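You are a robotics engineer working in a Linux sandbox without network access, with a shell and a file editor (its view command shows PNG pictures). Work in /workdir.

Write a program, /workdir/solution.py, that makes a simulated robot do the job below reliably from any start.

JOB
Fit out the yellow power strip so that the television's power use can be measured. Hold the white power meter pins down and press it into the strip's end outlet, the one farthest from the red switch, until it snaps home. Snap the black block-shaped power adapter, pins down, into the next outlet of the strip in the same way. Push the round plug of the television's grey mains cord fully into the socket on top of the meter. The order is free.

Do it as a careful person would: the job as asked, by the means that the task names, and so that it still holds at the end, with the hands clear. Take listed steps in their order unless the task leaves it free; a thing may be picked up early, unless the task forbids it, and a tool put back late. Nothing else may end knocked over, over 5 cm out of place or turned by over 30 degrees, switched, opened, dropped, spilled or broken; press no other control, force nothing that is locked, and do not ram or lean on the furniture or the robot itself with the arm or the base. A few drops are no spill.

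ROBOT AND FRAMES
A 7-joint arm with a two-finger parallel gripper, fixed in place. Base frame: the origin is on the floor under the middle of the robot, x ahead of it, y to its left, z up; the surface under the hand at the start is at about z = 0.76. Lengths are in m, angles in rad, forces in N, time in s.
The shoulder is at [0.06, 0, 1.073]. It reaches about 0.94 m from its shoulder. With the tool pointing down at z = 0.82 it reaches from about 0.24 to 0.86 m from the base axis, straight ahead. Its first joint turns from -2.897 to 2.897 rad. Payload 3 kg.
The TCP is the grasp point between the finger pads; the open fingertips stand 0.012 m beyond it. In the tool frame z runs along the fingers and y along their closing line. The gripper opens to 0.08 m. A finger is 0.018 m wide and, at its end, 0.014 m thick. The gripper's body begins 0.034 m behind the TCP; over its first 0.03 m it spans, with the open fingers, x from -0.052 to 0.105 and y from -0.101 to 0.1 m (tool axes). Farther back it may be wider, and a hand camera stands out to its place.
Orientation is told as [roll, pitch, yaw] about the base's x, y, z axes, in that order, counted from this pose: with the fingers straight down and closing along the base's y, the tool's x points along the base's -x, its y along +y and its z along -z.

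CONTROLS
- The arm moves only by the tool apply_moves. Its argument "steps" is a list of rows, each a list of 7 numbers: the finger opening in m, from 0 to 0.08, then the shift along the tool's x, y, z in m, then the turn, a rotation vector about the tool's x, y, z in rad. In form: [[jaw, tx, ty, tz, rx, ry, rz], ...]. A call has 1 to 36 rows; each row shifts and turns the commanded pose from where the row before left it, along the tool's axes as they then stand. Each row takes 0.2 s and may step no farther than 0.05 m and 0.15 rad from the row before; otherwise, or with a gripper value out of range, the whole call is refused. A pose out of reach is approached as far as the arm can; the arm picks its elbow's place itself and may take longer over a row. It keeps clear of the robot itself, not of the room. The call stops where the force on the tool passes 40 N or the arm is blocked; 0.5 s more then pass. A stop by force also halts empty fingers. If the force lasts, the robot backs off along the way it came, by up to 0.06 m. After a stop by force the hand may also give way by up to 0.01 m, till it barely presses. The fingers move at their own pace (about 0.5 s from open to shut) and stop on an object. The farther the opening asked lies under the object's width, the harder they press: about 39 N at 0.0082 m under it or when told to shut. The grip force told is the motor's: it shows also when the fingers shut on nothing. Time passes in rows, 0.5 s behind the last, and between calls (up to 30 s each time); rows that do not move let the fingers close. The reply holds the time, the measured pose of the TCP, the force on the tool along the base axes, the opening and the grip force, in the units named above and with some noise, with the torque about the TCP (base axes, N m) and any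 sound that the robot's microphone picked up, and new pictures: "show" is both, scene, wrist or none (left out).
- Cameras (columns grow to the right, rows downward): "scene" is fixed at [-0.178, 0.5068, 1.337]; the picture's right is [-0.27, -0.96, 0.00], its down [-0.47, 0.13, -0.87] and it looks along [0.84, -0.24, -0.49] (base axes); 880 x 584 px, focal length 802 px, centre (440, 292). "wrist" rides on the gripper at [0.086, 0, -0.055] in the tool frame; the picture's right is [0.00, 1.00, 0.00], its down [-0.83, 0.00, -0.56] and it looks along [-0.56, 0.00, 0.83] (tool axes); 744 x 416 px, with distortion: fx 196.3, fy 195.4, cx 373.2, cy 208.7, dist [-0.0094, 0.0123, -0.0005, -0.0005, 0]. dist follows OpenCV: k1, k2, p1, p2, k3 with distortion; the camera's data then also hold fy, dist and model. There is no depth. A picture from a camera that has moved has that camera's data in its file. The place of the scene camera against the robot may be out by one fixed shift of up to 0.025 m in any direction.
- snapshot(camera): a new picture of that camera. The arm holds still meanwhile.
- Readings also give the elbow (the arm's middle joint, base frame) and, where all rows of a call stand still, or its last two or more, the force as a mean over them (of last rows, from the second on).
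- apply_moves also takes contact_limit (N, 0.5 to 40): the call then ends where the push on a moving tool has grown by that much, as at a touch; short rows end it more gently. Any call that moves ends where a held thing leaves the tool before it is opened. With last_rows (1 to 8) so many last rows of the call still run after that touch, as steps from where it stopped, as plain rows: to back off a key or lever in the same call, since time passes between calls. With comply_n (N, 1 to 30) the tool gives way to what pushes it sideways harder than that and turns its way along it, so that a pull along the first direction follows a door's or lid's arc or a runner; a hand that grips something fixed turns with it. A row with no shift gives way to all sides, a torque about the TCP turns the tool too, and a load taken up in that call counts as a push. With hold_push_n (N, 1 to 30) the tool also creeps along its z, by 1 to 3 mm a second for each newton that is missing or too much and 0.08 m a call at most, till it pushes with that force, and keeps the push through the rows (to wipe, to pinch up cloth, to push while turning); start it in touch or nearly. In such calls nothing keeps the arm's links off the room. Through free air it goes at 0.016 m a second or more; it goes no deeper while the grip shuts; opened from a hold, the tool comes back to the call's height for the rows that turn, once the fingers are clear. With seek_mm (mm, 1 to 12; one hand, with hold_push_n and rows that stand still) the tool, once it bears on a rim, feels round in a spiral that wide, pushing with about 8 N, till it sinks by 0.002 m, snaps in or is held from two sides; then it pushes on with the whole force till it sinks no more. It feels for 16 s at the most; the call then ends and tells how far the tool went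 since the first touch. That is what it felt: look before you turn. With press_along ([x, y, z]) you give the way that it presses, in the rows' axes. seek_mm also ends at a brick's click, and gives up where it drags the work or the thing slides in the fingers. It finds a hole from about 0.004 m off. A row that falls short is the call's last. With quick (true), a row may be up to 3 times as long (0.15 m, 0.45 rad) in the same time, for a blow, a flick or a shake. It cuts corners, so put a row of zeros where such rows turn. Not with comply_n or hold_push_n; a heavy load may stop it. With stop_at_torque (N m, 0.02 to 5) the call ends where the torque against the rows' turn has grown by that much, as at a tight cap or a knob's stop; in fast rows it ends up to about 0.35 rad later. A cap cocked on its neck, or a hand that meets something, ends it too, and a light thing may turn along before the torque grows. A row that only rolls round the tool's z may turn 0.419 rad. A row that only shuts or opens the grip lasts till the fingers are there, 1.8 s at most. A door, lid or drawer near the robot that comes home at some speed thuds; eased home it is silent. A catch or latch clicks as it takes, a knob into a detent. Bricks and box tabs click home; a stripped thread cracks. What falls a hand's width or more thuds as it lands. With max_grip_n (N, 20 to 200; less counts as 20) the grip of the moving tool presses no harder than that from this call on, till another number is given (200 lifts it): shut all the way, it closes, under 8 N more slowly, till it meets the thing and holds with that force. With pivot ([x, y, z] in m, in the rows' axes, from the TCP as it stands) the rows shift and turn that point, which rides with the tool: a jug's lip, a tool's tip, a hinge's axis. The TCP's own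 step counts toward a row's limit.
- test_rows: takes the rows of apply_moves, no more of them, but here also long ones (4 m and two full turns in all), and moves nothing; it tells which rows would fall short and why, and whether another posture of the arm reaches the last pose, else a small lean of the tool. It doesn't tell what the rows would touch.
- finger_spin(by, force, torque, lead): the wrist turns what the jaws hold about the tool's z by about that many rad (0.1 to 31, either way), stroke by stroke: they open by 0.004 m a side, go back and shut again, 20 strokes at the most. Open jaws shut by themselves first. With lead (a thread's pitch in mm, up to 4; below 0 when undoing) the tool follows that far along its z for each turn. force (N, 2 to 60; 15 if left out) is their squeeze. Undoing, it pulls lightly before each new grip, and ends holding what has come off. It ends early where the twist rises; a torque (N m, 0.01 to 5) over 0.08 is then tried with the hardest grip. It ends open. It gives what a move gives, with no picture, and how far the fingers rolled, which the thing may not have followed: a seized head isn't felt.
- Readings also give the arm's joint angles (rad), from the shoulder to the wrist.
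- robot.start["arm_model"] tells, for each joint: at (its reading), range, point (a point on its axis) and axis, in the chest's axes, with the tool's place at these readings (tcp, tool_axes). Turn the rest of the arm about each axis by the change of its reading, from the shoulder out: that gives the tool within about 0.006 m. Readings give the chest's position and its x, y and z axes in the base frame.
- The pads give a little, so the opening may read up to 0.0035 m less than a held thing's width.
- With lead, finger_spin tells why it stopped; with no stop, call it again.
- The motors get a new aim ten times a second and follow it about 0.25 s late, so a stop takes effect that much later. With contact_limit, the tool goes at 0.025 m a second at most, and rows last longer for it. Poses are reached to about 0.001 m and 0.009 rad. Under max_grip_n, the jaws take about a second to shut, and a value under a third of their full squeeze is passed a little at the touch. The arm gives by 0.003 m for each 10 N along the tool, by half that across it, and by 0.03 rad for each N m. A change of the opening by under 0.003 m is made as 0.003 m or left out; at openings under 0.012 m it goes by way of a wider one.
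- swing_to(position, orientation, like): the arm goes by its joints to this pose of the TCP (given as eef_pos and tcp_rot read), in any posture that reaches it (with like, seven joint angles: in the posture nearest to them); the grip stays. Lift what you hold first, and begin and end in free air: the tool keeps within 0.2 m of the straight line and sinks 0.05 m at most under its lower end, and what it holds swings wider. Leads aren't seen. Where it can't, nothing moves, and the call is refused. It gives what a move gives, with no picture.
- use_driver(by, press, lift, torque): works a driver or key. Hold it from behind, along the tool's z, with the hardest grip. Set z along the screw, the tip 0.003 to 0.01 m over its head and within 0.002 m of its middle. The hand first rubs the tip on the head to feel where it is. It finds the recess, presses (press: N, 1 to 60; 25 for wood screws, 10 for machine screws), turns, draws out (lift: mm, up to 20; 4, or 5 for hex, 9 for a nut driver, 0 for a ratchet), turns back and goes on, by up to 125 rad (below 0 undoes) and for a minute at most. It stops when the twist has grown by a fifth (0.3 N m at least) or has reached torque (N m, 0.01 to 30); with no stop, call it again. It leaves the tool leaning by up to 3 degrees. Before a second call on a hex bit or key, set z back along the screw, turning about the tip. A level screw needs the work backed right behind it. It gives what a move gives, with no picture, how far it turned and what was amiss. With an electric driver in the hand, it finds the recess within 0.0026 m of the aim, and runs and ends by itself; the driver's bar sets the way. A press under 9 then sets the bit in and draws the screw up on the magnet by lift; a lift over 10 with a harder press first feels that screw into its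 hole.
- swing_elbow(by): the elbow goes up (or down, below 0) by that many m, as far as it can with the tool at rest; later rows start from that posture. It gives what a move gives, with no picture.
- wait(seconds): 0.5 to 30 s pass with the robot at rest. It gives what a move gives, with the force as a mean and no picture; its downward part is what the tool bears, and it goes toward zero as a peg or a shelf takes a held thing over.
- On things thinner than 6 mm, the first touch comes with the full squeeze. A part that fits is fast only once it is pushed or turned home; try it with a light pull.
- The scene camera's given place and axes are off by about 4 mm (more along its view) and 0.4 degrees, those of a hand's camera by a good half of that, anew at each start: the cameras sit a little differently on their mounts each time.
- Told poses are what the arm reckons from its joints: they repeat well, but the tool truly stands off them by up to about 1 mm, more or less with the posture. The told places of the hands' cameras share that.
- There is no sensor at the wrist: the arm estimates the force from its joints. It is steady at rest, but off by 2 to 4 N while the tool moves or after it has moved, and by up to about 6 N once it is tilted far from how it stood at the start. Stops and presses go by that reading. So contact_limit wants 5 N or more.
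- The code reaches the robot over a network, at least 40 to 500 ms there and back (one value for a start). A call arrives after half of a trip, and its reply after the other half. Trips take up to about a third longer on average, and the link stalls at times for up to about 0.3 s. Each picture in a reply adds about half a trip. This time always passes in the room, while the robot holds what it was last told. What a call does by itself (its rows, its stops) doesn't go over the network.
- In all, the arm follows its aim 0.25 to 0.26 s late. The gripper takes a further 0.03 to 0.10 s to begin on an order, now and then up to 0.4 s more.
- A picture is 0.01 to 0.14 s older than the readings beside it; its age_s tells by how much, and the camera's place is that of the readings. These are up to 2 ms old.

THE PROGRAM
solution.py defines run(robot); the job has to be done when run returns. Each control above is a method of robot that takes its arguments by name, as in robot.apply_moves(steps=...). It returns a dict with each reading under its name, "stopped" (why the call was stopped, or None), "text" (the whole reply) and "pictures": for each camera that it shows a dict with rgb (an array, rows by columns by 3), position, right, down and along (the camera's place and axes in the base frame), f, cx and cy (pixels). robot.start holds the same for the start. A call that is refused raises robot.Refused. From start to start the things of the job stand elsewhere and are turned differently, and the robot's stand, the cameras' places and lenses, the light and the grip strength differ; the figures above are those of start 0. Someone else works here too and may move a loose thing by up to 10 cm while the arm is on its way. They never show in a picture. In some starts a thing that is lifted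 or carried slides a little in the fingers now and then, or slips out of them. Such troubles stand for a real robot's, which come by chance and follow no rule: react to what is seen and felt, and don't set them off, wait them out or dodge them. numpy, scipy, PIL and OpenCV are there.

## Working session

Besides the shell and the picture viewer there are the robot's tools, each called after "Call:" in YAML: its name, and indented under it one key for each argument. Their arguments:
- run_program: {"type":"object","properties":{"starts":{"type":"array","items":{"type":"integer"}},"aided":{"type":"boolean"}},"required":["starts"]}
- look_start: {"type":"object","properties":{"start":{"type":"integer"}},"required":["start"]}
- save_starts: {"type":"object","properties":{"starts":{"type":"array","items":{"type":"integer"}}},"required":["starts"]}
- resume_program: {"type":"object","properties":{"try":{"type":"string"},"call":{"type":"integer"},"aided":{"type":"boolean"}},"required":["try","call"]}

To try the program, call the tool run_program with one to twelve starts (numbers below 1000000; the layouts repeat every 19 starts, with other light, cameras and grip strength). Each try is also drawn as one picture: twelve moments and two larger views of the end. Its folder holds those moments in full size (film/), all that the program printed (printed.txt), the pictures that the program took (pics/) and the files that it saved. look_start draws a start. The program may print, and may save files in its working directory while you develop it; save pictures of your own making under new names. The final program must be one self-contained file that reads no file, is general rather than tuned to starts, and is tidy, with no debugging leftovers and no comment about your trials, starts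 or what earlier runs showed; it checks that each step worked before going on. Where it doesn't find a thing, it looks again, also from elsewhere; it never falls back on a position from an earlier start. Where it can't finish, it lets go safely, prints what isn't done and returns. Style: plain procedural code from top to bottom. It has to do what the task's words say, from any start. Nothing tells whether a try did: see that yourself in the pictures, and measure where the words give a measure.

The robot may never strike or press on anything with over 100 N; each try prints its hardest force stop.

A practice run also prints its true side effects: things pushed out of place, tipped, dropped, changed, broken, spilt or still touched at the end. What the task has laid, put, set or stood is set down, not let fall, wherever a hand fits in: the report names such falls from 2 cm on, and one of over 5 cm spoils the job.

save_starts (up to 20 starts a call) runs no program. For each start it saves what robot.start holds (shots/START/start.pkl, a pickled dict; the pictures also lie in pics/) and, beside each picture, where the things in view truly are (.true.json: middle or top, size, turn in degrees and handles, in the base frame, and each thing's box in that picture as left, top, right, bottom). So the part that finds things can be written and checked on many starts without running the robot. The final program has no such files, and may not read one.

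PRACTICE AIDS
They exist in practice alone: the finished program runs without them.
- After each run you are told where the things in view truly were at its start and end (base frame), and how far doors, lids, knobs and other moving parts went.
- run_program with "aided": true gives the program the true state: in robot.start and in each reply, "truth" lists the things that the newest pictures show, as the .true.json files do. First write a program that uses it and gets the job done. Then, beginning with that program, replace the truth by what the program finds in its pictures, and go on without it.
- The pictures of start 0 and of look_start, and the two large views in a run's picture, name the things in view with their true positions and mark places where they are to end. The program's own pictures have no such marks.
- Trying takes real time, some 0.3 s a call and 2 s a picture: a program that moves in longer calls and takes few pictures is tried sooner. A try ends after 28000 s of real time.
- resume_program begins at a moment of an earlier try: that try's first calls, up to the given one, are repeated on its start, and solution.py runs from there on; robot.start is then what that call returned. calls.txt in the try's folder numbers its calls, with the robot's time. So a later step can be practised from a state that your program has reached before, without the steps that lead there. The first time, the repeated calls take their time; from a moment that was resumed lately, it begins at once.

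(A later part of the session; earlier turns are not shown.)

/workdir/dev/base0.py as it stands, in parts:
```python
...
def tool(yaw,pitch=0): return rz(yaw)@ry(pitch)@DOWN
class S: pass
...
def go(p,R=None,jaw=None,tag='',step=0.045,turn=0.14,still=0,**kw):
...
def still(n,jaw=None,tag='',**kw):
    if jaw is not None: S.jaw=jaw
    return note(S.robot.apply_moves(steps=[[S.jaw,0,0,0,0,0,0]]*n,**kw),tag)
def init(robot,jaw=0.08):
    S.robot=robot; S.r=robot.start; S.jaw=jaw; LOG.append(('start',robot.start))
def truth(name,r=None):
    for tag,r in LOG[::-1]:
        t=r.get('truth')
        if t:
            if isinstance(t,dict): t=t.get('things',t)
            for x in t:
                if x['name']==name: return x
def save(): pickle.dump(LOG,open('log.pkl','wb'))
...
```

```bash
cd /workdir; ls -R runs | head -80; head -40 runs/002_start0/printed.txt | cut -c1-1500; cat runs/002_start0/calls.txt | cut -c1-200
```

```text
runs:
002_start0

runs/002_start0:
calls.txt
film
film.png
log.pkl
pics
printed.txt
solution.py

runs/002_start0/film:
00_0s.png
01_2s.png
02_2s.png
03_4s.png
04_9s.png
05_14s.png
06_14s.png
07_20s.png
08_27s.png
09_30s.png
10_30s.png
11_30s.png

runs/002_start0/pics:
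000_scene.json
000_scene.png
000_wrist.json
000_wrist.png
001_scene.json
001_scene.png
001_wrist.json
001_wrist.png
002_scene.json
002_scene.png
002_wrist.json
002_wrist.png
003_wrist.json
003_wrist.png
004_wrist.json
004_wrist.png
005_wrist.json
005_wrist.png
007_wrist.json
007_wrist.png
008_wrist.json
008_wrist.png
009_wrist.json
009_wrist.png
011_wrist.json
011_wrist.png
015_wrist.json
015_wrist.png
017_wrist.json
017_wrist.png
018_wrist.json
018_wrist.png
020_scene.json
020_scene.png
020_wrist.json
020_wrist.png
[{'name': 'second board outlet', 'centre': [0.493, 0.57, 0.794], 'size': [0.038, 0.038, 0.003], 'yaw': -33.0, 'tilt': 0, 'foot_top_z': [0.792, 0.795]}, {'name': 'right board outlet', 'centre': [0.6, 0.5, 0.794], 'size': [0.038, 0.038, 0.003], 'yaw': -33.0, 'tilt': 0, 'foot_top_z': [0.792, 0.795]}, {'name': 'television plug', 'centre': [0.625, 0.359, 0.783], 'size': [0.037, 0.037, 0.066], 'yaw': 152.0, 'tilt': 66, 'foot_top_z': [0.747, 0.82]}, {'name': 'meter outlet', 'centre': [0.427, 0.337, 0.82], 'size': [0.038, 0.038, 0.003], 'yaw': -52.0, 'tilt': 14, 'foot_top_z': [0.813, 0.826]}, {'name': 'meter reset key', 'centre': [0.416, 0.382, 0.81], 'moves': 'slides', 'axis': [0.15, -0.19, -0.97], 'now': -0.0, 'shut_open': [0.0, 0.001]}, {'name': 'meter mode key', 'centre': [0.402, 0.4, 0.804], 'moves': 'slides', 'axis': [0.15, -0.19, -0.97], 'now': -0.0, 'shut_open': [0.0, 0.001]}, {'name': 'power meter', 'centre': [0.409, 0.359, 0.782], 'size': [0.127, 0.06, 0.059], 'yaw': -52.0, 'tilt': 14, 'foot_top_z': [0.738, 0.826]}, {'name': 'power adapter', 'centre': [0.379, 0.506, 0.791], 'size': [0.048, 0.064, 0.062], 'yaw': -45.0, 'tilt': 0, 'foot_top_z': [0.76, 0.822]}, {'name': 'power board', 'centre': [0.478, 0.579, 0.777], 'size': [0.36, 0.062, 0.034], 'yaw': -33.0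, 'tilt': 0, 'foot_top_z': [0.76, 0.794]}]
over t 2.0 p [0.4497, 0.4197, 0.9801] rot [ -0.1   0.1 -33. ] F [-0.1, 1.2, -0.5] T [-0.19, -0.06, 0.11] op 0.0799 0.2 stop None
     err mm [-0.3 -0.3  0.1] deg 0.13 q [0.698, 0.18, 0.127, 2.086, -0.028, 0.88, 1.417]
time_s: 2.0
eef_pos: [0.4497, 0.4197, 0.9801]
tcp_rot: [-0.002, 0.001, -0.576]
force: [-0.1, 1.2, -0.5]
mean force: [0.31, 1.41, -0.34]
torque: [-0.19, -0.06, 0.11]
opening: 0.0799
grasp_force: 0.2
joint angles: [0.698, 0.18, 0.127, 2.086, -0.028, 0.88, 1.417]
elbow: [0.1581, 0.0959, 1.3689]
joints allow a turn about the tool's z of: [0.698, -5.585]
chest position: [0.0, 0.0001, 1.0731]
chest axes: [[1.0, 0.0, 0.0], [0.0, 1.0, 0.0], [0.0, 0.0, 1.0]]
shut t 3.6 p [0.4496, 0.4197, 0.9802] rot [ -0.1   0.1 -33. ] F [0.0, 1.3, -0.6] T [-0.19, -0.04, 0.11] op 0.0 30.4 stop None
30 t 5.1 p [0.4496, 0.4197, 0.9802] rot [ -0.1   0.1 -33. ] F [0.1, 1.3, -0.5] T [-0.2, -0.04, 0.11] op 0.0299 0.0 stop None
80 t 6.8 p [0.4496, 0.4197, 0.9802] rot [ -0.1   0.1 -33. ] F [0.0, 1.2, -0.5] T [-0.19, -0.05, 0.11] op 0.0799 0.0 stop None
meter t 8.7 p [0.4518, 0.3057, 0.8551] rot [  0.3   0.  -51.8] F [-0.5, -0.7, -0.4] T [0.04, -0.08, 0.07] op 0.0799 0.0 stop None
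     err mm [0.1735 0.2204 0.1   ] deg 0.35 q [0.627, 0.236, 0.035, 2.414, -0.017, 0.487, 1.581]
adapter t 10.6 p [0.4079, 0.4779, 0.8555] rot [  0.    0.  -45.2] F [1.1, -0.2, 0.5] T [0.05, 0.1, 0.03] op 0.0799 0.1 stop None
     err mm [ 0.6157  0.1843 -0.5   ] deg 0.21 q [0.831, 0.443, 0.112, 2.068, -0.082, 0.634, 1.785]
o2 t 12.5 p [0.527, 0.548, 0.863] rot [ -0.1   0.  -32.9] F [1.4, -1.3, -0.9] T [0.04, 0.08, 0.03] op 0.0799 0.0 stop None
     err mm [ 0.4532 -0.2144 -1.    ] deg 0.16 q [0.77, 0.775, 0.122, 1.466, -0.108, 0.909, 1.497]
o1h t 14.2 p [0.6336, 0.4782, 0.8643] rot [ -0.1   0.  -32.9] F [-0.8, 0.8, 0.7] T [-0.14, -0.15, 0.04] op 0.0799 0.2 stop None
     err mm [ 0.0532 -0.0144  0.3   ] deg 0.16 q [0.627, 0.866, 0.096, 1.295, -0.089, 0.986, 1.312]
o1 t 15.6 p [0.6252, 0.484, 0.814] rot [ -0.1   0.  -32.9] F [0.4, -0.3, -0.2] T [0.07, 0.07, -0.02] op 0.0799 0.0 stop None
     err mm [ 0.0399  0.3392 -0.    ] deg 0.16 q [0.644, 0.939, 0.089, 1.299, -0.093, 0.908, 1.328]
up t 16.9 p [0.5999, 0.4996, 0.9134] rot [  0.2   0.1 -33.5] F [-0.2, -0.2, 1.4] T [0.1, 0.05, -0.01] op 0.0799 0.1 stop None
     err mm [-0.1 -0.4 -0.6] deg 0.58 q [0.672, 0.75, 0.101, 1.367, -0.077, 1.025, 1.37]
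up t 19.9 p [0.6, 0.4999, 0.914] rot [-0.1  0.  57.5] F [0.9, -1.3, 0.8] T [0.1, 0.02, 0.08] op 0.0799 0.0 stop None
     err mm [ 0.  -0.1  0. ] deg 0.54 q [0.485, 0.785, 0.363, 1.354, -0.295, 1.054, -0.108]
o1b t 21.6 p [0.6212, 0.5332, 0.824] rot [ 0.   0.2 56.8] F [2.7, 1.7, 0.6] T [-0.14, 0.25, 0.12] op 0.0799 0.1 stop None
     err mm [-0.5856 -0.3468 -0.    ] deg 0.32 q [0.574, 1.079, 0.314, 1.054, -0.319, 1.058, -0.101]
up t 23.0 p [0.6007, 0.4993, 0.9138] rot [ 0.1 -0.1 56.7] F [1.6, 0.2, 0.9] T [-0.08, 0.21, 0.12] op 0.0799 0.1 stop None
     err mm [ 0.7 -0.7 -0.2] deg 0.32 q [0.489, 0.785, 0.354, 1.354, -0.283, 1.051, -0.103]
plug t 24.8 p [0.6251, 0.3596, 0.8832] rot [ 0.1 -0.2 57.3] F [0.2, -0.6, 0.8] T [0.02, -0.05, 0.08] op 0.0799 0.1 stop None
     err mm [0.1 0.6 0.2] deg 0.39 q [0.267, 0.616, 0.34, 1.728, -0.258, 0.84, -0.278]
plug t 27.5 p [0.6844, 0.3587, 0.8829] rot [-0.4 -0.2 -0.1] F [0.4, -1.0, 0.2] T [0.05, -0.04, 0.01] op 0.0799 0.1 stop None
1 2.0 s apply_moves
2 3.6 s apply_moves
3 5.1 s apply_moves
4 6.8 s apply_moves
5 8.7 s apply_moves
6 10.6 s apply_moves
7 12.5 s apply_moves
8 14.2 s apply_moves
9 15.6 s apply_moves
10 16.9 s apply_moves
11 19.9 s apply_moves
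12 21.6 s apply_moves
13 23.0 s apply_moves
14 24.8 s apply_moves
15 27.5 s apply_moves
16 29.6 s apply_moves
```

```bash
cd /workdir; cat > dev/mont.py <<'EOF'
import sys, cv2, numpy as np
def mont(ims, cols, out):
    h=max(i.shape[0] for i in ims); w=max(i.shape[1] for i in ims)
    ims=[cv2.copyMakeBorder(i,0,h-i.shape[0],0,w-i.shape[1],0) for i in ims]
    while len(ims)%cols: ims.append(ims[0]*0)
    cv2.imwrite(out, np.vstack([np.hstack(ims[j:j+cols]) for j in range(0,len(ims),cols)]))
if __name__=='__main__':
    # out cols scale crop(x0,y0,x1,y1 or -) files
    out,cols,sc,crop=sys.argv[1:5]; ims=[]
    for f in sys.argv[5:]:
        im=cv2.imread(f)
        if crop!='-':
            x0,y0,x1,y1=map(int,crop.split(',')); im=im[y0:y1,x0:x1]
        im=cv2.resize(im,None,fx=float(sc),fy=float(sc),interpolation=cv2.INTER_CUBIC if float(sc)>1 else cv2.INTER_AREA)
        cv2.putText(im,f.split('/')[-1][:-4],(3,14),0,.5,(0,0,255),1); ims.append(im)
    mont(ims,int(cols),out)
EOF
P=runs/002_start0/pics; python3 dev/mont.py v/a.jpg 3 1.6 200,100,560,400 $P/002_wrist.png $P/003_wrist.png $P/005_wrist.png $P/007_wrist.png $P/008_wrist.png $P/011_wrist.png $P/015_wrist.png $P/017_wrist.png $P/018_wrist.png
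```

```text
(no output)
```

View /workdir/v/a.jpg

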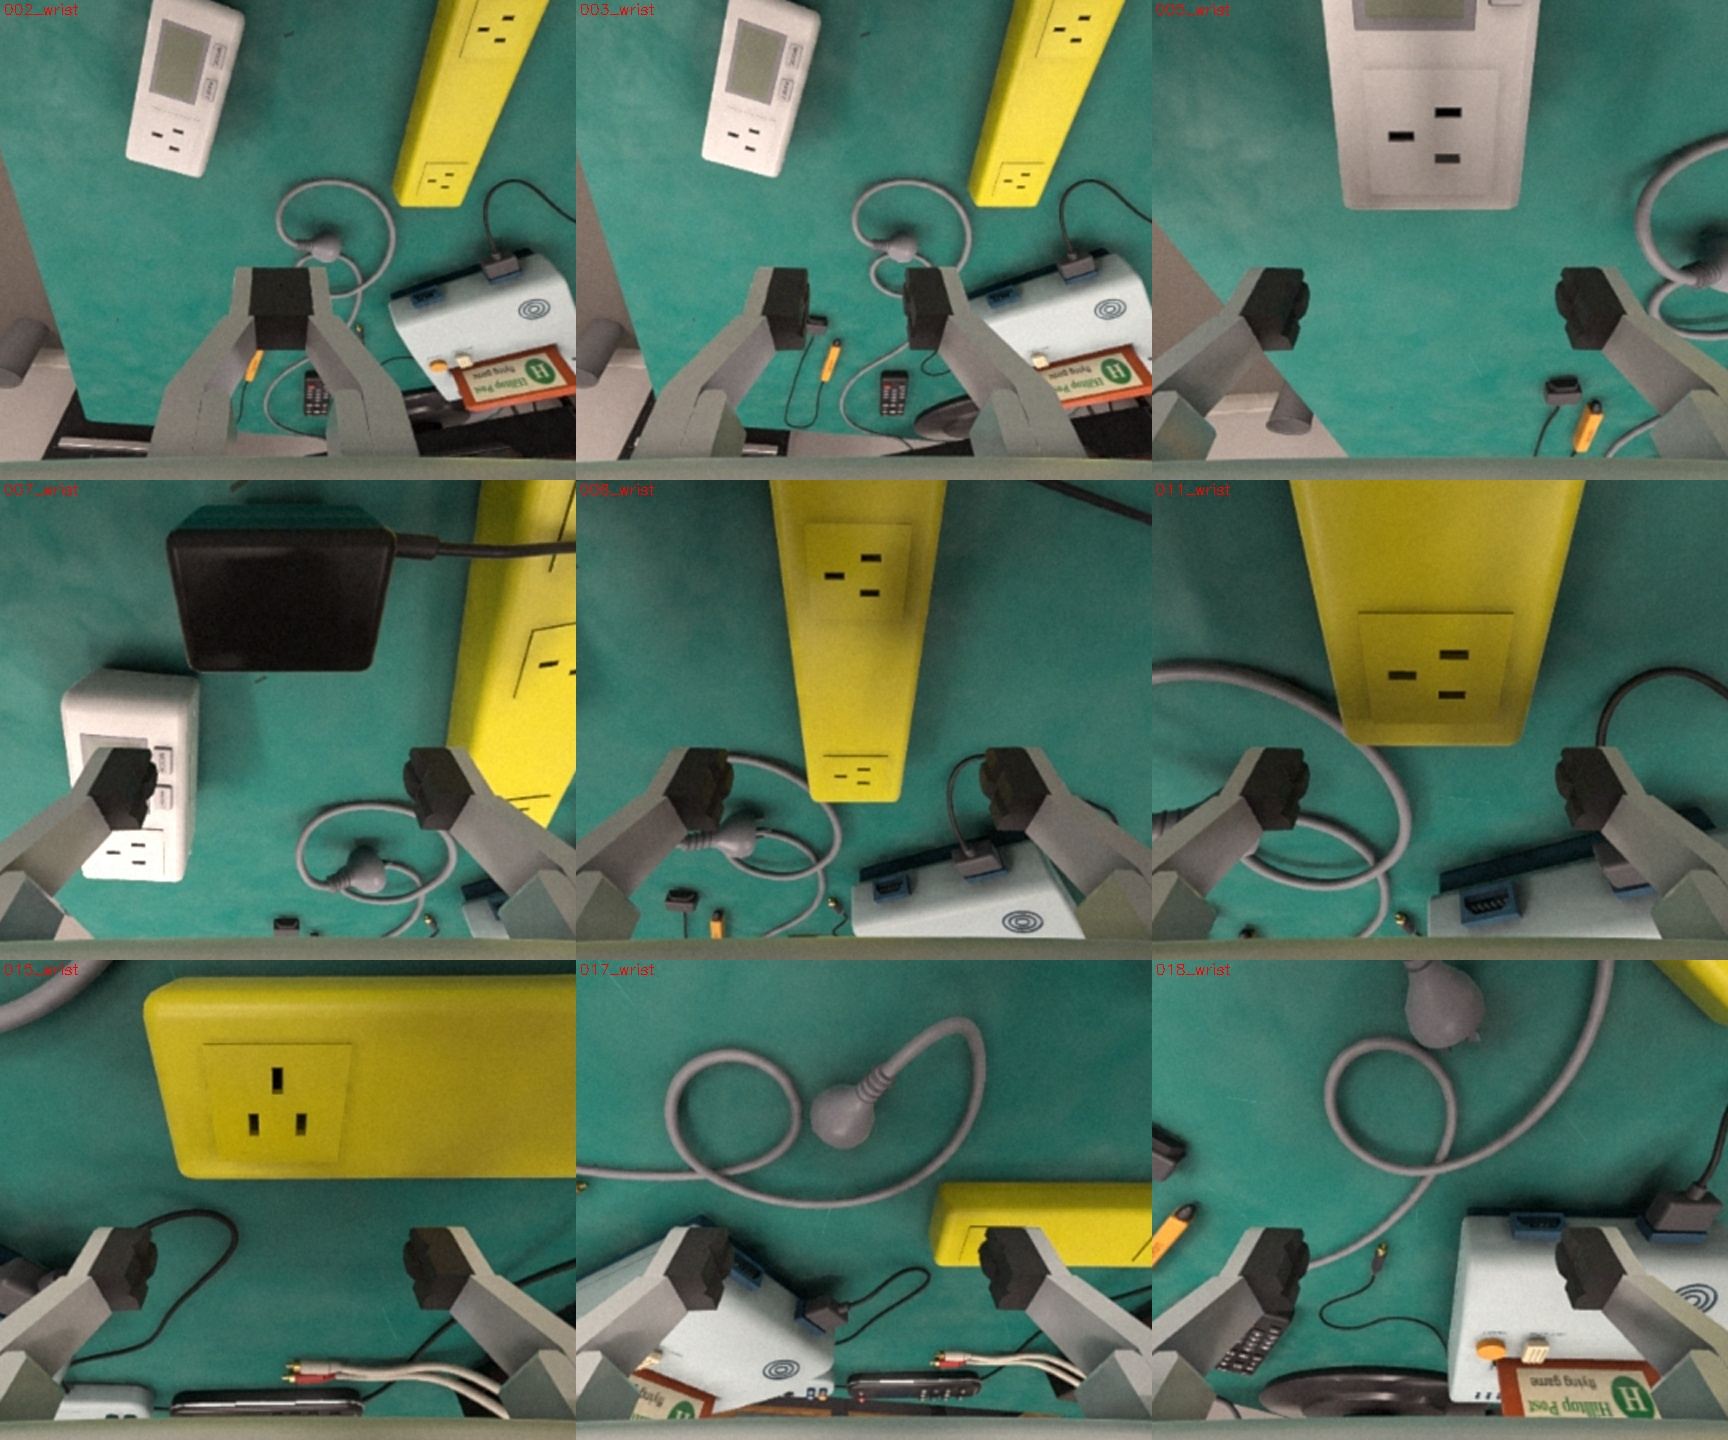

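```bash
cd /workdir/dev; cat > cam0.py <<'EOF'
import numpy as np, cv2, pickle
from scipy.spatial.transform import Rotation as Rot
from scipy.optimize import least_squares
np.set_printoptions(precision=4, suppress=True, linewidth=160)
DOWN = np.diag([-1.0, 1.0, -1.0])
def pose(r): return np.array(r['eef_pos'],float), Rot.from_euler('xyz',r['tcp_rot']).as_matrix()@DOWN
def rz(a): return Rot.from_euler('z',a,degrees=True).as_matrix()
def ry(a): return Rot.from_euler('y',a,degrees=True).as_matrix()
def rx(a): return Rot.from_euler('x',a,degrees=True).as_matrix()
def campose(p,cal=np.zeros(6)):
    R=np.array([p['right'],p['down'],p['along']]).T
    u,s,v=np.linalg.svd(R); R=u@v
    return np.array(p['position'])+R@cal[:3], R@Rot.from_rotvec(cal[3:]).as_matrix()
def proj(p,X,cal=np.zeros(6)):
    c,R=campose(p,cal); Y=(np.asarray(X)-c)@R
    x=Y[...,0]/Y[...,2]; y=Y[...,1]/Y[...,2]
    if 'dist' in p:
        k1,k2,p1,p2,k3=p['dist']; r2=x*x+y*y; g=1+k1*r2+k2*r2*r2+k3*r2**3
        x,y=x*g+2*p1*x*y+p2*(r2+2*x*x), y*g+p1*(r2+2*y*y)+2*p2*x*y
    return np.stack([p['f']*x+p['cx'],p.get('fy',p['f'])*y+p['cy']],-1)
def ortho(p,o,ex,ey,hw,hh,res,cal=np.zeros(6)):
    u,v=np.meshgrid(np.arange(-hw,hw+1e-9,res),np.arange(-hh,hh+1e-9,res))
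    X=np.asarray(o)+u[...,None]*ex+v[...,None]*ey
    m=proj(p,X,cal).astype(np.float32)
    return cv2.remap(p['rgb'],m[...,0],m[...,1],cv2.INTER_CUBIC)
EOF
cat > t1.py <<'EOF'
from cam0 import *
from mont import mont
L=pickle.load(open('../runs/002_start0/log.pkl','rb'))
ims=[]
for tag,r in L:
    if 'wrist' in r.get('pictures',{}):
        p=r['pictures']['wrist']; P,R=pose(r); c,Rc=campose(p)
        print(tag,R.T@(c-P),np.degrees(Rot.from_matrix(R.T@Rc@rz(-90)).as_rotvec()))
        if tag in('o1h','o1','o1b','o2','over'):
            o=[0.6,0.5,0.795] if tag[:2]=='o1' else [0.493,0.57,0.795]
            im=ortho(p,o,rz(-33)[:,0],-rz(-33)[:,1],0.035,0.035,0.00015)
            cv2.drawMarker(im,(233,233),(255,0,0)); ims.append(im[...,::-1])
        if tag=='meter':
            M=rz(-52)@ry(-14)
            im=ortho(p,[0.427,0.337,0.821],M[:,0],-M[:,1],0.035,0.035,0.00015)
            cv2.drawMarker(im,(233,233),(255,0,0)); ims.append(im[...,::-1])
mont(ims,3,'../v/a.jpg')
import glob
for i in range(19):
    r=pickle.load(open(f'../shots/{i}/start.pkl','rb'))
    p=r['pictures']['wrist']; P,R=pose(r); c,Rc=campose(p)
    print(i,R.T@(c-P),np.degrees(Rot.from_matrix(R.T@Rc@rz(-90)).as_rotvec()),p['f'],p['fy'],p['cx'],p['cy'],p['dist'], r['pictures']['scene'].get('dist'))
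EOF
python3 t1.py
```

```text
start [ 0.085  -0.0002 -0.0548] [  0.0272 -34.2126  -0.0662]
over [ 0.0849  0.0004 -0.0545] [ -0.0152 -34.2411   0.0469]
shut [ 0.0849  0.0004 -0.0545] [ -0.0385 -34.2394   0.0294]
30 [ 0.0849  0.0004 -0.0545] [ -0.0385 -34.2394   0.0294]
80 [ 0.0849  0.0004 -0.0545] [ -0.0385 -34.2378   0.0294]
meter [ 0.0853  0.0007 -0.0544] [  0.0349 -34.3026   0.0619]
adapter [ 0.0851  0.0003 -0.0544] [ -0.0415 -34.3164   0.006 ]
o2 [ 0.0852  0.0001 -0.0546] [  0.0146 -34.2767   0.0168]
o1h [ 0.085   0.0006 -0.0545] [  0.0011 -34.3139   0.0585]
o1 [ 0.085   0.0003 -0.0549] [ -0.0154 -34.332    0.0453]
o1b [ 0.0855 -0.0003 -0.0547] [  0.1065 -34.191    0.0091]
plug [ 0.0855 -0.0004 -0.0544] [  0.1153 -34.1797  -0.0207]
plug [ 0.0849  0.     -0.0545] [  0.097  -34.31     0.0046]
end [ 0.0851 -0.0001 -0.0547] [ -0.0301 -34.2606  -0.0401]
0 [ 0.085  -0.0002 -0.0548] [  0.0272 -34.2126  -0.0662] 196.3 195.4 373.2 208.7 [-0.0094  0.0123 -0.0005 -0.0005  0.    ] None
1 [ 0.0863 -0.0007 -0.0545] [  0.046  -34.1875  -0.0092] 196.3 195.4 373.2 208.7 [-0.0094  0.0123 -0.0005 -0.0005  0.    ] None
2 [ 0.0852  0.0006 -0.0545] [ -0.0478 -34.2354  -0.0663] 196.3 195.4 373.2 208.7 [-0.0094  0.0123 -0.0005 -0.0005  0.    ] None
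3 [ 0.0858  0.0008 -0.0549] [ -0.0463 -34.2095   0.0076] 196.3 195.4 373.2 208.7 [-0.0094  0.0123 -0.0005 -0.0005  0.    ] None
4 [ 0.0848  0.     -0.0547] [ -0.0175 -34.2494  -0.0083] 196.3 195.4 373.2 208.7 [-0.0094  0.0123 -0.0005 -0.0005  0.    ] None
5 [ 0.0853  0.     -0.0545] [ -0.0092 -34.2971   0.2042] 196.3 195.4 373.2 208.7 [-0.0094  0.0123 -0.0005 -0.0005  0.    ] None
6 [ 0.0862 -0.0009 -0.0546] [  0.0385 -34.262   -0.129 ] 196.3 195.4 373.2 208.7 [-0.0094  0.0123 -0.0005 -0.0005  0.    ] None
7 [ 0.0855  0.001  -0.0548] [ -0.0293 -34.2082   0.0385] 196.3 195.4 373.2 208.7 [-0.0094  0.0123 -0.0005 -0.0005  0.    ] None
8 [ 0.0864 -0.0001 -0.0544] [  0.0216 -34.1966   0.1185] 196.3 195.4 373.2 208.7 [-0.0094  0.0123 -0.0005 -0.0005  0.    ] None
9 [ 0.0862  0.0005 -0.0546] [  0.046  -34.2527  -0.0036] 196.3 195.4 373.2 208.7 [-0.0094  0.0123 -0.0005 -0.0005  0.    ] None
10 [ 0.0852 -0.0004 -0.0546] [  0.0038 -34.1445   0.0404] 196.3 195.4 373.2 208.7 [-0.0094  0.0123 -0.0005 -0.0005  0.    ] None
11 [ 0.0851  0.0004 -0.0546] [  0.0512 -34.2554   0.0652] 196.3 195.4 373.2 208.7 [-0.0094  0.0123 -0.0005 -0.0005  0.    ] None
12 [ 0.086   0.0004 -0.0544] [  0.0229 -34.2082  -0.1443] 196.3 195.4 373.2 208.7 [-0.0094  0.0123 -0.0005 -0.0005  0.    ] None
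13 [ 0.086   0.0006 -0.0544] [  0.0389 -34.2335   0.09  ] 196.3 195.4 373.2 208.7 [-0.0094  0.0123 -0.0005 -0.0005  0.    ] None
14 [ 0.0865  0.0003 -0.0545] [  0.046  -34.2574  -0.0331] 196.3 195.4 373.2 208.7 [-0.0094  0.0123 -0.0005 -0.0005  0.    ] None
15 [ 0.0864  0.0005 -0.0548] [  0.0239 -34.073   -0.0056] 196.3 195.4 373.2 208.7 [-0.0094  0.0123 -0.0005 -0.0005  0.    ] None
16 [ 0.0853  0.0004 -0.0547] [ -0.012  -34.232   -0.0691] 196.3 195.4 373.2 208.7 [-0.0094  0.0123 -0.0005 -0.0005  0.    ] None
17 [ 0.0864 -0.0003 -0.0547] [  0.0552 -34.1621   0.0422] 196.3 195.4 373.2 208.7 [-0.0094  0.0123 -0.0005 -0.0005  0.    ] None
18 [ 0.0856 -0.0009 -0.0543] [  0.046  -34.2115  -0.0459] 196.3 195.4 373.2 208.7 [-0.0094  0.0123 -0.0005 -0.0005  0.    ] None
```

View /workdir/v/a.jpg

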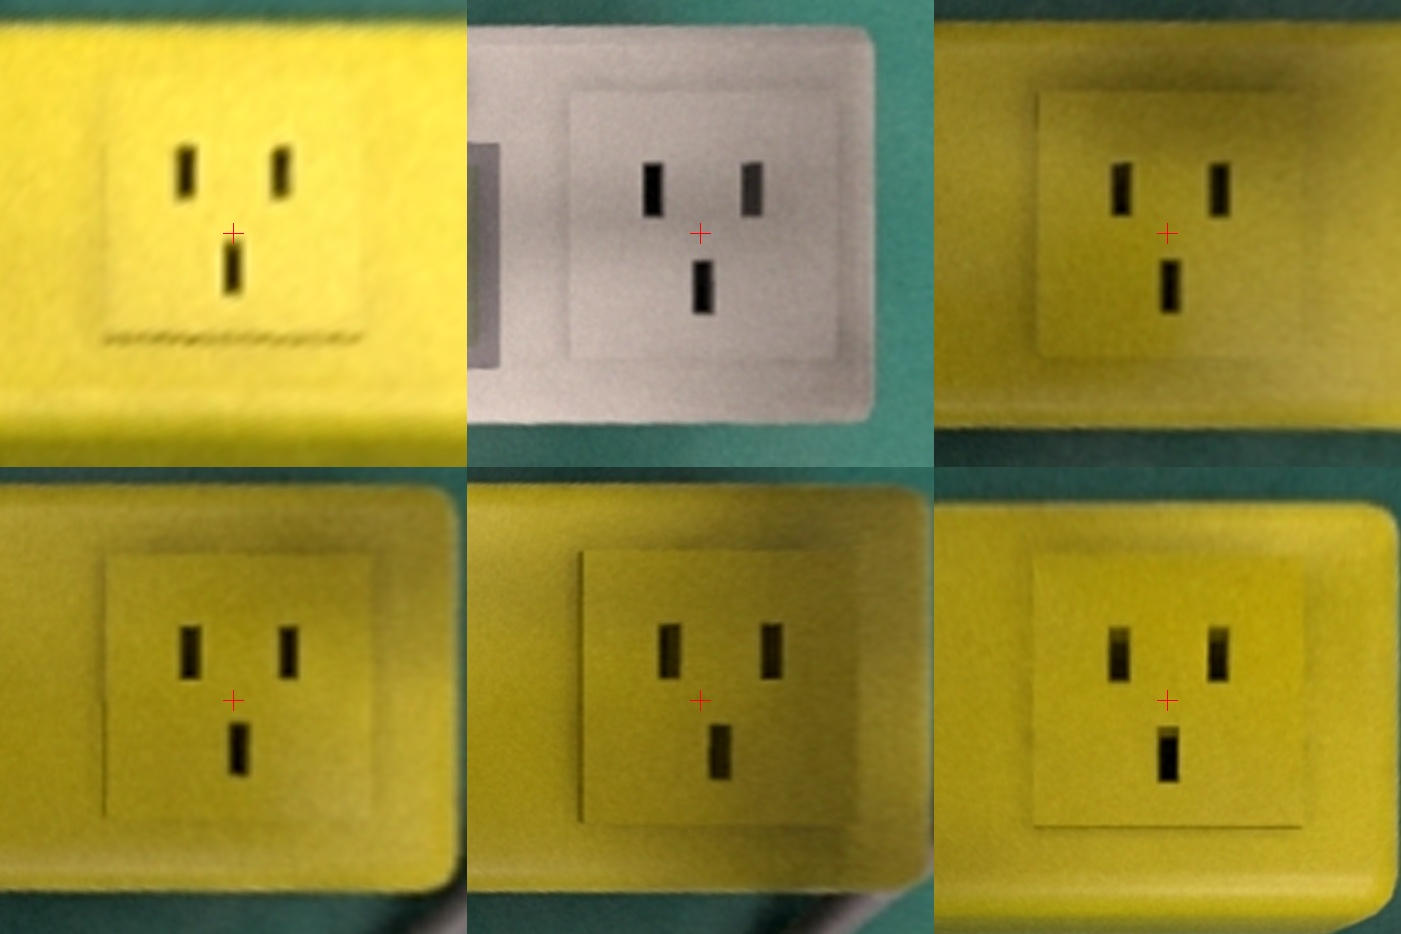

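```bash
cd /workdir/dev; cat > e2.py <<'EOF'
def run(robot):
    init(robot)
    o1=np.array(truth('right board outlet')['centre']); o2=np.array(truth('second board outlet')['centre'])
    m=np.array(truth('meter outlet')['centre']); a=np.array(truth('power adapter')['centre']); pl=np.array(truth('television plug')['centre'])
    # side views of adapter and meter from low
    R=tool(45,0)
    go(a+[0,0,0.12]+R[:,0]*0.12,R,tag='a_hi')
    go([*(a+R[:,0]*0.085)[:2],0.80],R,tag='a_side',show='wrist',still=2)
    go([*(a+R[:,0]*0.085)[:2],0.87],R,tag='up')
    go(a+[0,0,0.07],R,tag='a_over',show='wrist',still=2)
    go([a[0],a[1],0.803],R,tag='a_down',show='wrist',still=2)
    still(3,jaw=0.0,tag='a_grip',show='both')
    go([a[0],a[1],0.86],R,tag='a_lift',show='both',still=2)
    R2=tool(57,0)
    go([0.33,0.52,0.98],R2,tag='a_show0')
    go([0.30,0.52,1.0],ry(80)@R2,tag='a_show',show='both',still=2)
    go([0.33,0.52,0.98],R2,tag='a_show0')
    go([o2[0],o2[1],0.86],R2,tag='a_hover',show='both',still=2)
    save()
EOF
cat base0.py e2.py > ../solution.py
```

```text
(no output)
```

Call:
run_program:
  starts: [0]
  aided: true

```text
start 0: the program ran to its end; ended at 20 s after 11 calls; force stops 0; side effects: adapter is still touched; picture: runs/003_start0/film.png
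truly, at the start (base frame, m): second board outlet middle [0.493, 0.57, 0.794], turned -33.0 degrees; right board outlet middle [0.6, 0.5, 0.794], turned -33.0 degrees; television plug middle [0.625, 0.359, 0.783], turned 152.0 degrees; meter outlet middle [0.427, 0.337, 0.82], turned -52.0 degrees; meter reset key middle [0.416, 0.382, 0.81], slid to -0.0 (shut 0.0, open 0.001); meter mode key middle [0.402, 0.4, 0.804], slid to -0.0 (shut 0.0, open 0.001); power meter middle [0.409, 0.359, 0.782], turned -52.0 degrees; power adapter middle [0.379, 0.506, 0.791], turned -45.0 degrees; power board middle [0.478, 0.579, 0.777], turned -33.0 degrees
truly, at the end (base frame, m): second board outlet middle [0.493, 0.57, 0.794], turned -33.0 degrees; right board outlet middle [0.6, 0.5, 0.794], turned -33.0 degrees; television plug middle [0.625, 0.359, 0.783], turned 152.0 degrees; meter outlet middle [0.427, 0.337, 0.82], turned -52.0 degrees; power adapter middle [0.492, 0.57, 0.846], turned -33.0 degrees; power board middle [0.478, 0.579, 0.777], turned -33.0 degrees; power board switch middle [0.347, 0.664, 0.796], turned to 12.0 degrees (shut -12.0, open 12.0); meter mode key middle [0.402, 0.4, 0.804], slid to -0.0 (shut 0.0, open 0.001); meter reset key middle [0.416, 0.382, 0.81], slid to -0.0 (shut 0.0, open 0.001); phono plug middle [0.674, 0.683, 0.766], turned -48.0 degrees; power meter middle [0.409, 0.359, 0.782], turned -52.0 degrees; universal remote mute key middle [0.712, 0.707, 0.779], slid to -0.0 (shut 0.0, open 0.001); coiled av lead middle [0.444, 0.808, 0.806], turned -53.0 degrees; gamepad plug middle [0.756, 0.521, 0.791], turned -91.0 degrees; universal remote menu key middle [0.711, 0.733, 0.779], slid to -0.0 (shut 0.0, open 0.001); universal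 remote louder key middle [0.732, 0.705, 0.779], slid to -0.0 (shut 0.0, open 0.001)
truly, parts that move: meter reset key slides from 0 (shut) to 1 (open) mm: -0 at the start, -0 to -0 on the way, -0 at the end; meter mode key slides from 0 (shut) to 1 (open) mm: -0 at the start, -0 to -0 on the way, -0 at the end; power board switch turns from -12 (shut) to 12 (open) degrees: 12 at the start, 12 to 12 on the way, 12 at the end; universal remote mute key slides from 0 (shut) to 1 (open) mm: -0 at the start, -0 to -0 on the way, -0 at the end; universal remote menu key slides from 0 (shut) to 1 (open) mm: -0 at the start, -0 to -0 on the way, -0 at the end; universal remote louder key slides from 0 (shut) to 1 (open) mm: -0 at the start, -0 to -0 on the way, -0 at the end
a_hi t 1.8 p [0.2933, 0.4209, 0.9109] rot [-0.1  0.1 45.3] F [1.0, 1.5, 0.4] T [-0.17, 0.1, 0.09] op 0.0799 0.1 stop None
     err mm [-0.8472 -0.2472 -0.1   ] deg 0.29 q [0.866, 0.068, 0.197, 2.454, -0.024, 0.623, 0.291]
a_side t 3.4 p [0.3194, 0.4455, 0.8002] rot [ 0.2  0.  44.7] F [0.1, -0.2, 0.7] T [-0.01, 0.07, 0.07] op 0.0799 0.0 stop None
     err mm [ 0.5041 -0.3959  0.2   ] deg 0.38 q [0.881, 0.419, 0.143, 2.328, -0.143, 0.4, 0.363]
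up t 4.5 p [0.3184, 0.4458, 0.8698] rot [ 0.   0.  45.1] F [0.1, 1.2, -1.8] T [-0.11, -0.05, 0.11] op 0.0799 0.1 stop None
     err mm [-0.4959 -0.0959 -0.2   ] deg 0.09 q [0.848, 0.246, 0.19, 2.346, -0.087, 0.557, 0.319]
a_over t 5.9 p [0.3799, 0.5067, 0.8607] rot [ 0.   0.1 45.2] F [0.3, -0.7, 2.3] T [0.09, -0.01, 0.12] op 0.0799 0.0 stop None
     err mm [ 0.9  0.7 -0.3] deg 0.24 q [0.876, 0.454, 0.134, 2.033, -0.096, 0.663, 0.284]
a_down t 7.4 p [0.3787, 0.5061, 0.8031] rot [ 0.   0.  44.7] F [-1.0, -0.3, 0.1] T [0.07, -0.16, 0.07] op 0.0799 0.0 stop None
     err mm [-0.3  0.1  0.1] deg 0.31 q [0.888, 0.572, 0.117, 2.025, -0.122, 0.552, 0.311]
a_grip t 8.9 p [0.3787, 0.506, 0.8032] rot [ 0.   0.  44.6] F [-0.8, -0.4, 0.3] T [0.06, -0.16, 0.07] op 0.0479 38.8 stop None
a_lift t 10.4 p [0.3787, 0.5055, 0.8603] rot [ 0.   0.  45.1] F [1.1, 0.2, -3.5] T [-0.01, 0.12, 0.02] op 0.0479 39.2 stop None
     err mm [-0.3 -0.5  0.3] deg 0.09 q [0.869, 0.452, 0.141, 2.04, -0.101, 0.654, 0.288]
a_show0 t 11.8 p [0.3302, 0.5204, 0.9793] rot [ 0.   0.1 56.9] F [1.8, 1.4, -3.4] T [-0.11, 0.18, 0.02] op 0.0479 39.1 stop None
     err mm [ 0.2  0.4 -0.7] deg 0.16 q [0.869, 0.222, 0.232, 2.035, -0.065, 0.894, 0.145]
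a_show t 14.8 p [0.3004, 0.5197, 1.0001] rot [78.  32.2 83.5] F [-1.2, 0.1, -0.8] T [0.26, -0.46, -0.22] op 0.0479 38.9 stop None
     err mm [ 0.4 -0.3  0.1] deg 0.27 q [0.541, 0.752, 0.374, 1.485, 0.764, 1.913, -0.178]
a_show0 t 17.6 p [0.3296, 0.5201, 0.9803] rot [-0.2 -0.2 57.5] F [0.7, 0.0, -2.9] T [-0.06, 0.06, 0.07] op 0.0479 38.4 stop None
     err mm [-0.4  0.1  0.3] deg 0.60 q [0.874, 0.216, 0.229, 2.04, -0.068, 0.887, 0.136]
a_hover t 19.7 p [0.4923, 0.5691, 0.859] rot [ 0.2  0.1 56.8] F [0.2, -1.3, -2.2] T [0.14, 0.05, 0.06] op 0.0479 38.7 stop None
     err mm [-0.7 -0.9 -1. ] deg 0.30 q [0.824, 0.764, 0.122, 1.496, -0.105, 0.89, -0.014]
```

```bash
cd /workdir; P=runs/003_start0/pics; ls $P/*.png; python3 dev/mont.py v/a.jpg 2 1 - $P/00[1-9]_wrist.png $P/01*_wrist.png; python3 dev/mont.py v/b.jpg 2 1 - $(ls $P/*_scene.png | tail -2)
```

```text
runs/003_start0/pics/000_scene.png
runs/003_start0/pics/000_wrist.png
runs/003_start0/pics/002_wrist.png
runs/003_start0/pics/004_wrist.png
runs/003_start0/pics/006_wrist.png
runs/003_start0/pics/007_scene.png
runs/003_start0/pics/007_wrist.png
runs/003_start0/pics/008_scene.png
runs/003_start0/pics/008_wrist.png
runs/003_start0/pics/010_scene.png
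runs/003_start0/pics/010_wrist.png
runs/003_start0/pics/012_scene.png
runs/003_start0/pics/012_wrist.png
```

View /workdir/v/a.jpg

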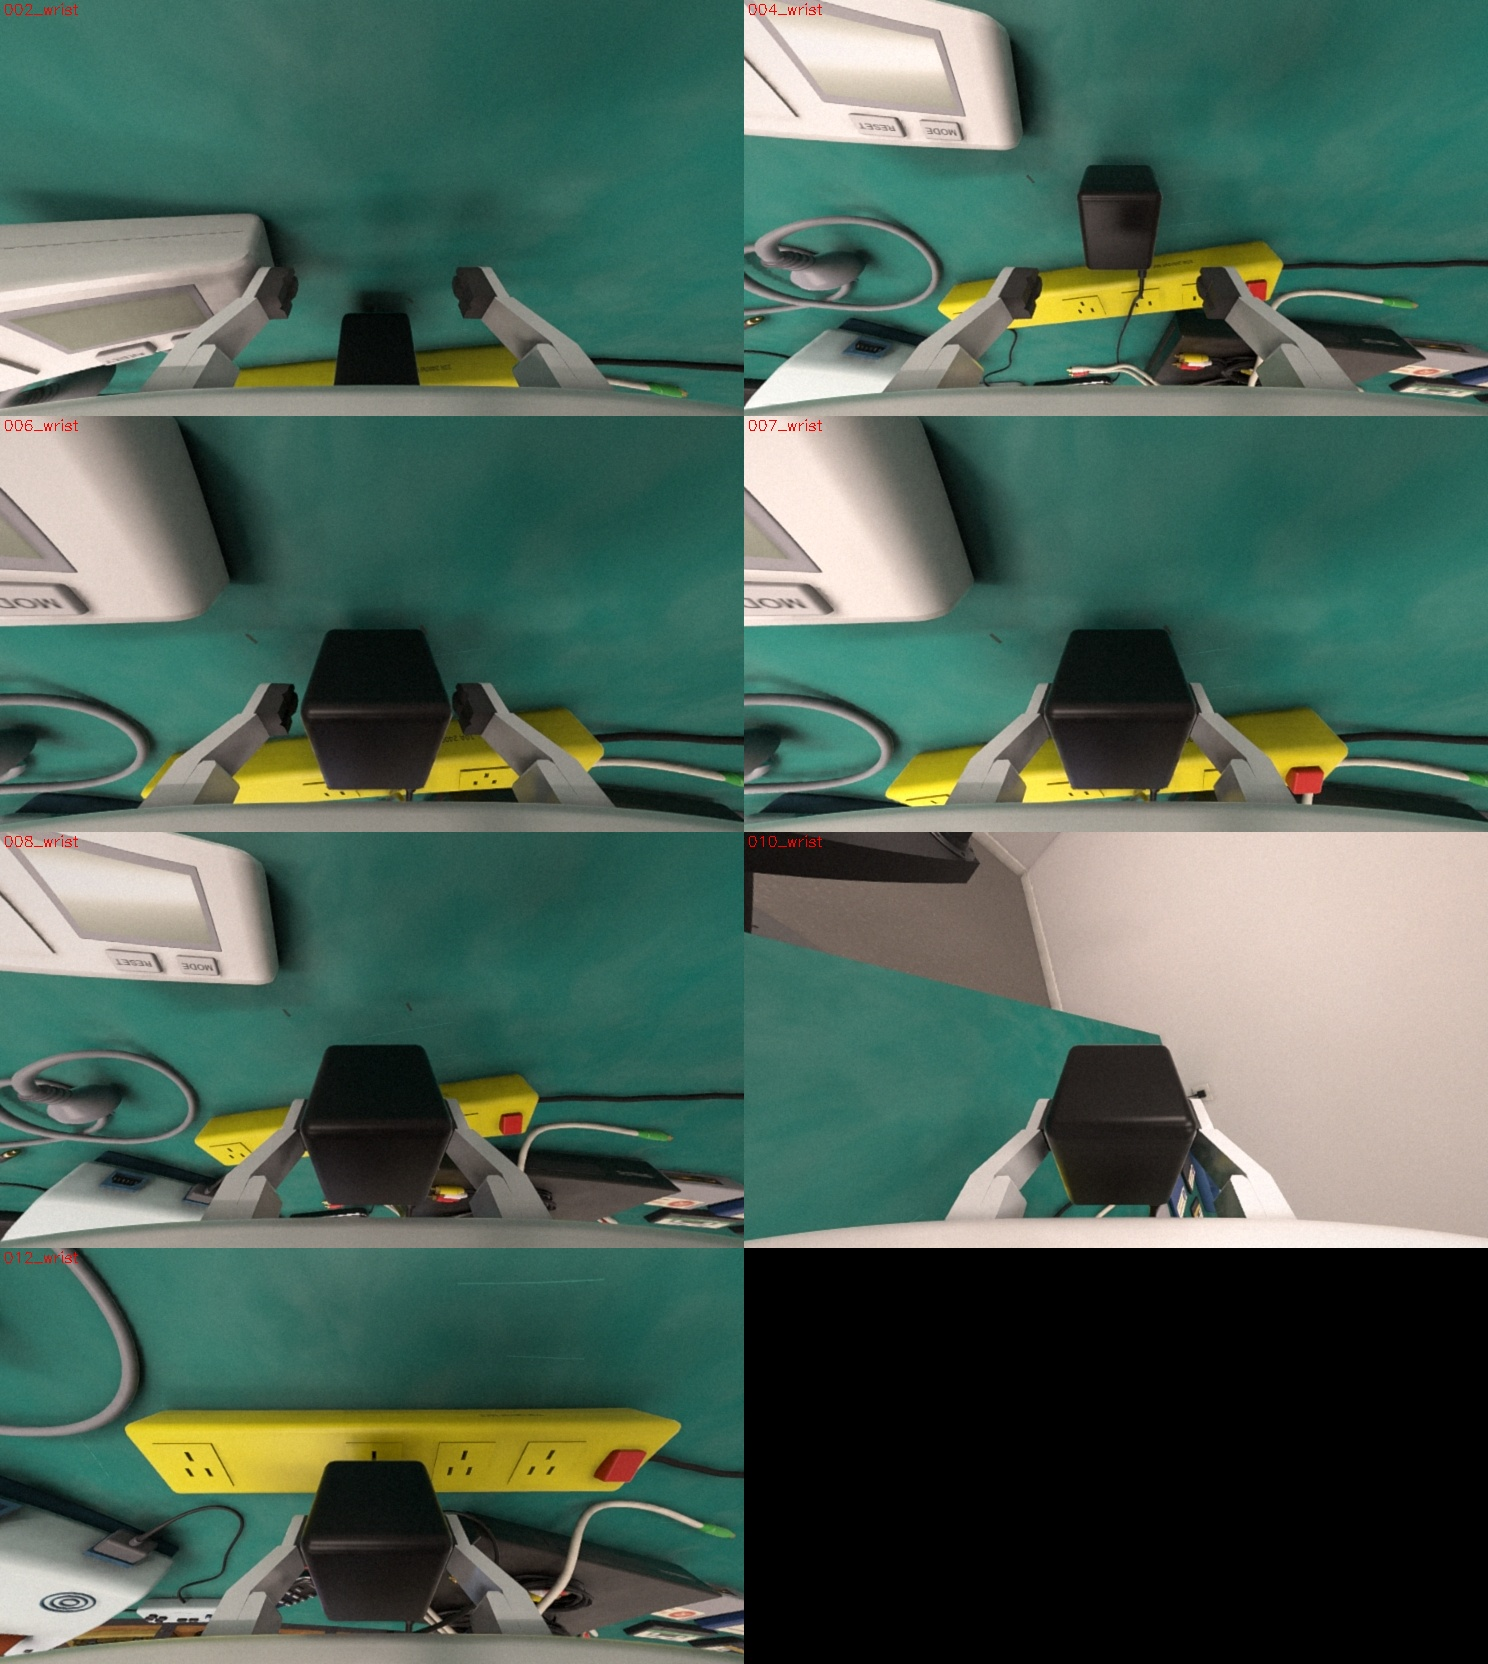

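View /workdir/v/b.jpg

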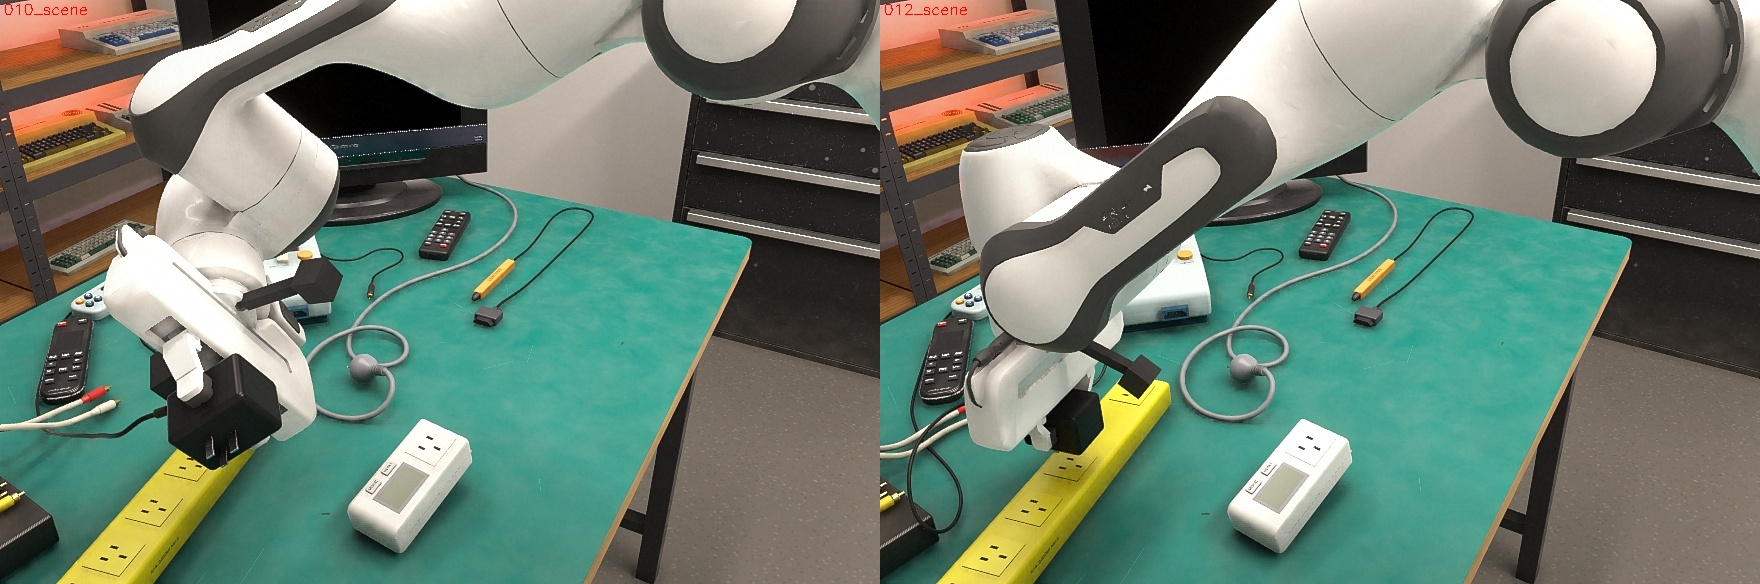

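```bash
cd /workdir/dev; cat > t2.py <<'EOF'
from cam0 import *
from mont import mont
L=dict(pickle.load(open('../runs/003_start0/log.pkl','rb')))
r=L['a_show']; P,R=pose(r); p=r['pictures']['scene']
# adapter frame in tool
P0,R0=pose(L['a_grip']); A=R0.T@rz(-45); a=R0.T@(np.array([0.379,0.506,0.778])-P0)
RA=R@A; o=P+R@a
ims=[]
for h in (0,0.018):
    im=ortho(p,o-RA[:,2]*h,RA[:,0],-RA[:,1],0.045,0.045,0.00015)
    im=(255*(im/255.)**0.5).astype(np.uint8)
    for x,y in((7,6),(-7,6),(0,-8)): cv2.drawMarker(im,(int(300+x/.15),int(300-y/.15)),(255,0,0))
    cv2.rectangle(im,(300-160,300-213),(460,513),(255,255,0))
    ims.append(im[...,::-1])
mont(ims,2,'../v/a.jpg')
EOF
python3 t2.py
cat > e3.py <<'EOF'
def run(robot):
    init(robot,0.0)
    p,R=pose(S.r); R=tool(57,0)
    o2=np.array([0.493,0.57,0.794])
    go([o2[0],o2[1],0.843],R,tag='low',still=2)
    p,_=pose(S.r)
    r=go(p+[0,0,-0.015],R,tag='touch',contact_limit=6,step=0.003)
    print(r['text'])
    r=still(3,tag='seek',hold_push_n=25,seek_mm=5,show='both')
    print(r['text'])
    r=still(5,tag='push',hold_push_n=30,show='both')
    print(r['text'])
    still(4,jaw=0.08,tag='open')
    p,_=pose(S.r)
    go(p+[0,0,0.08],R,tag='up',show='both')
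    save()
EOF
cat base0.py e3.py > ../solution.py
```

```text
(no output)
```

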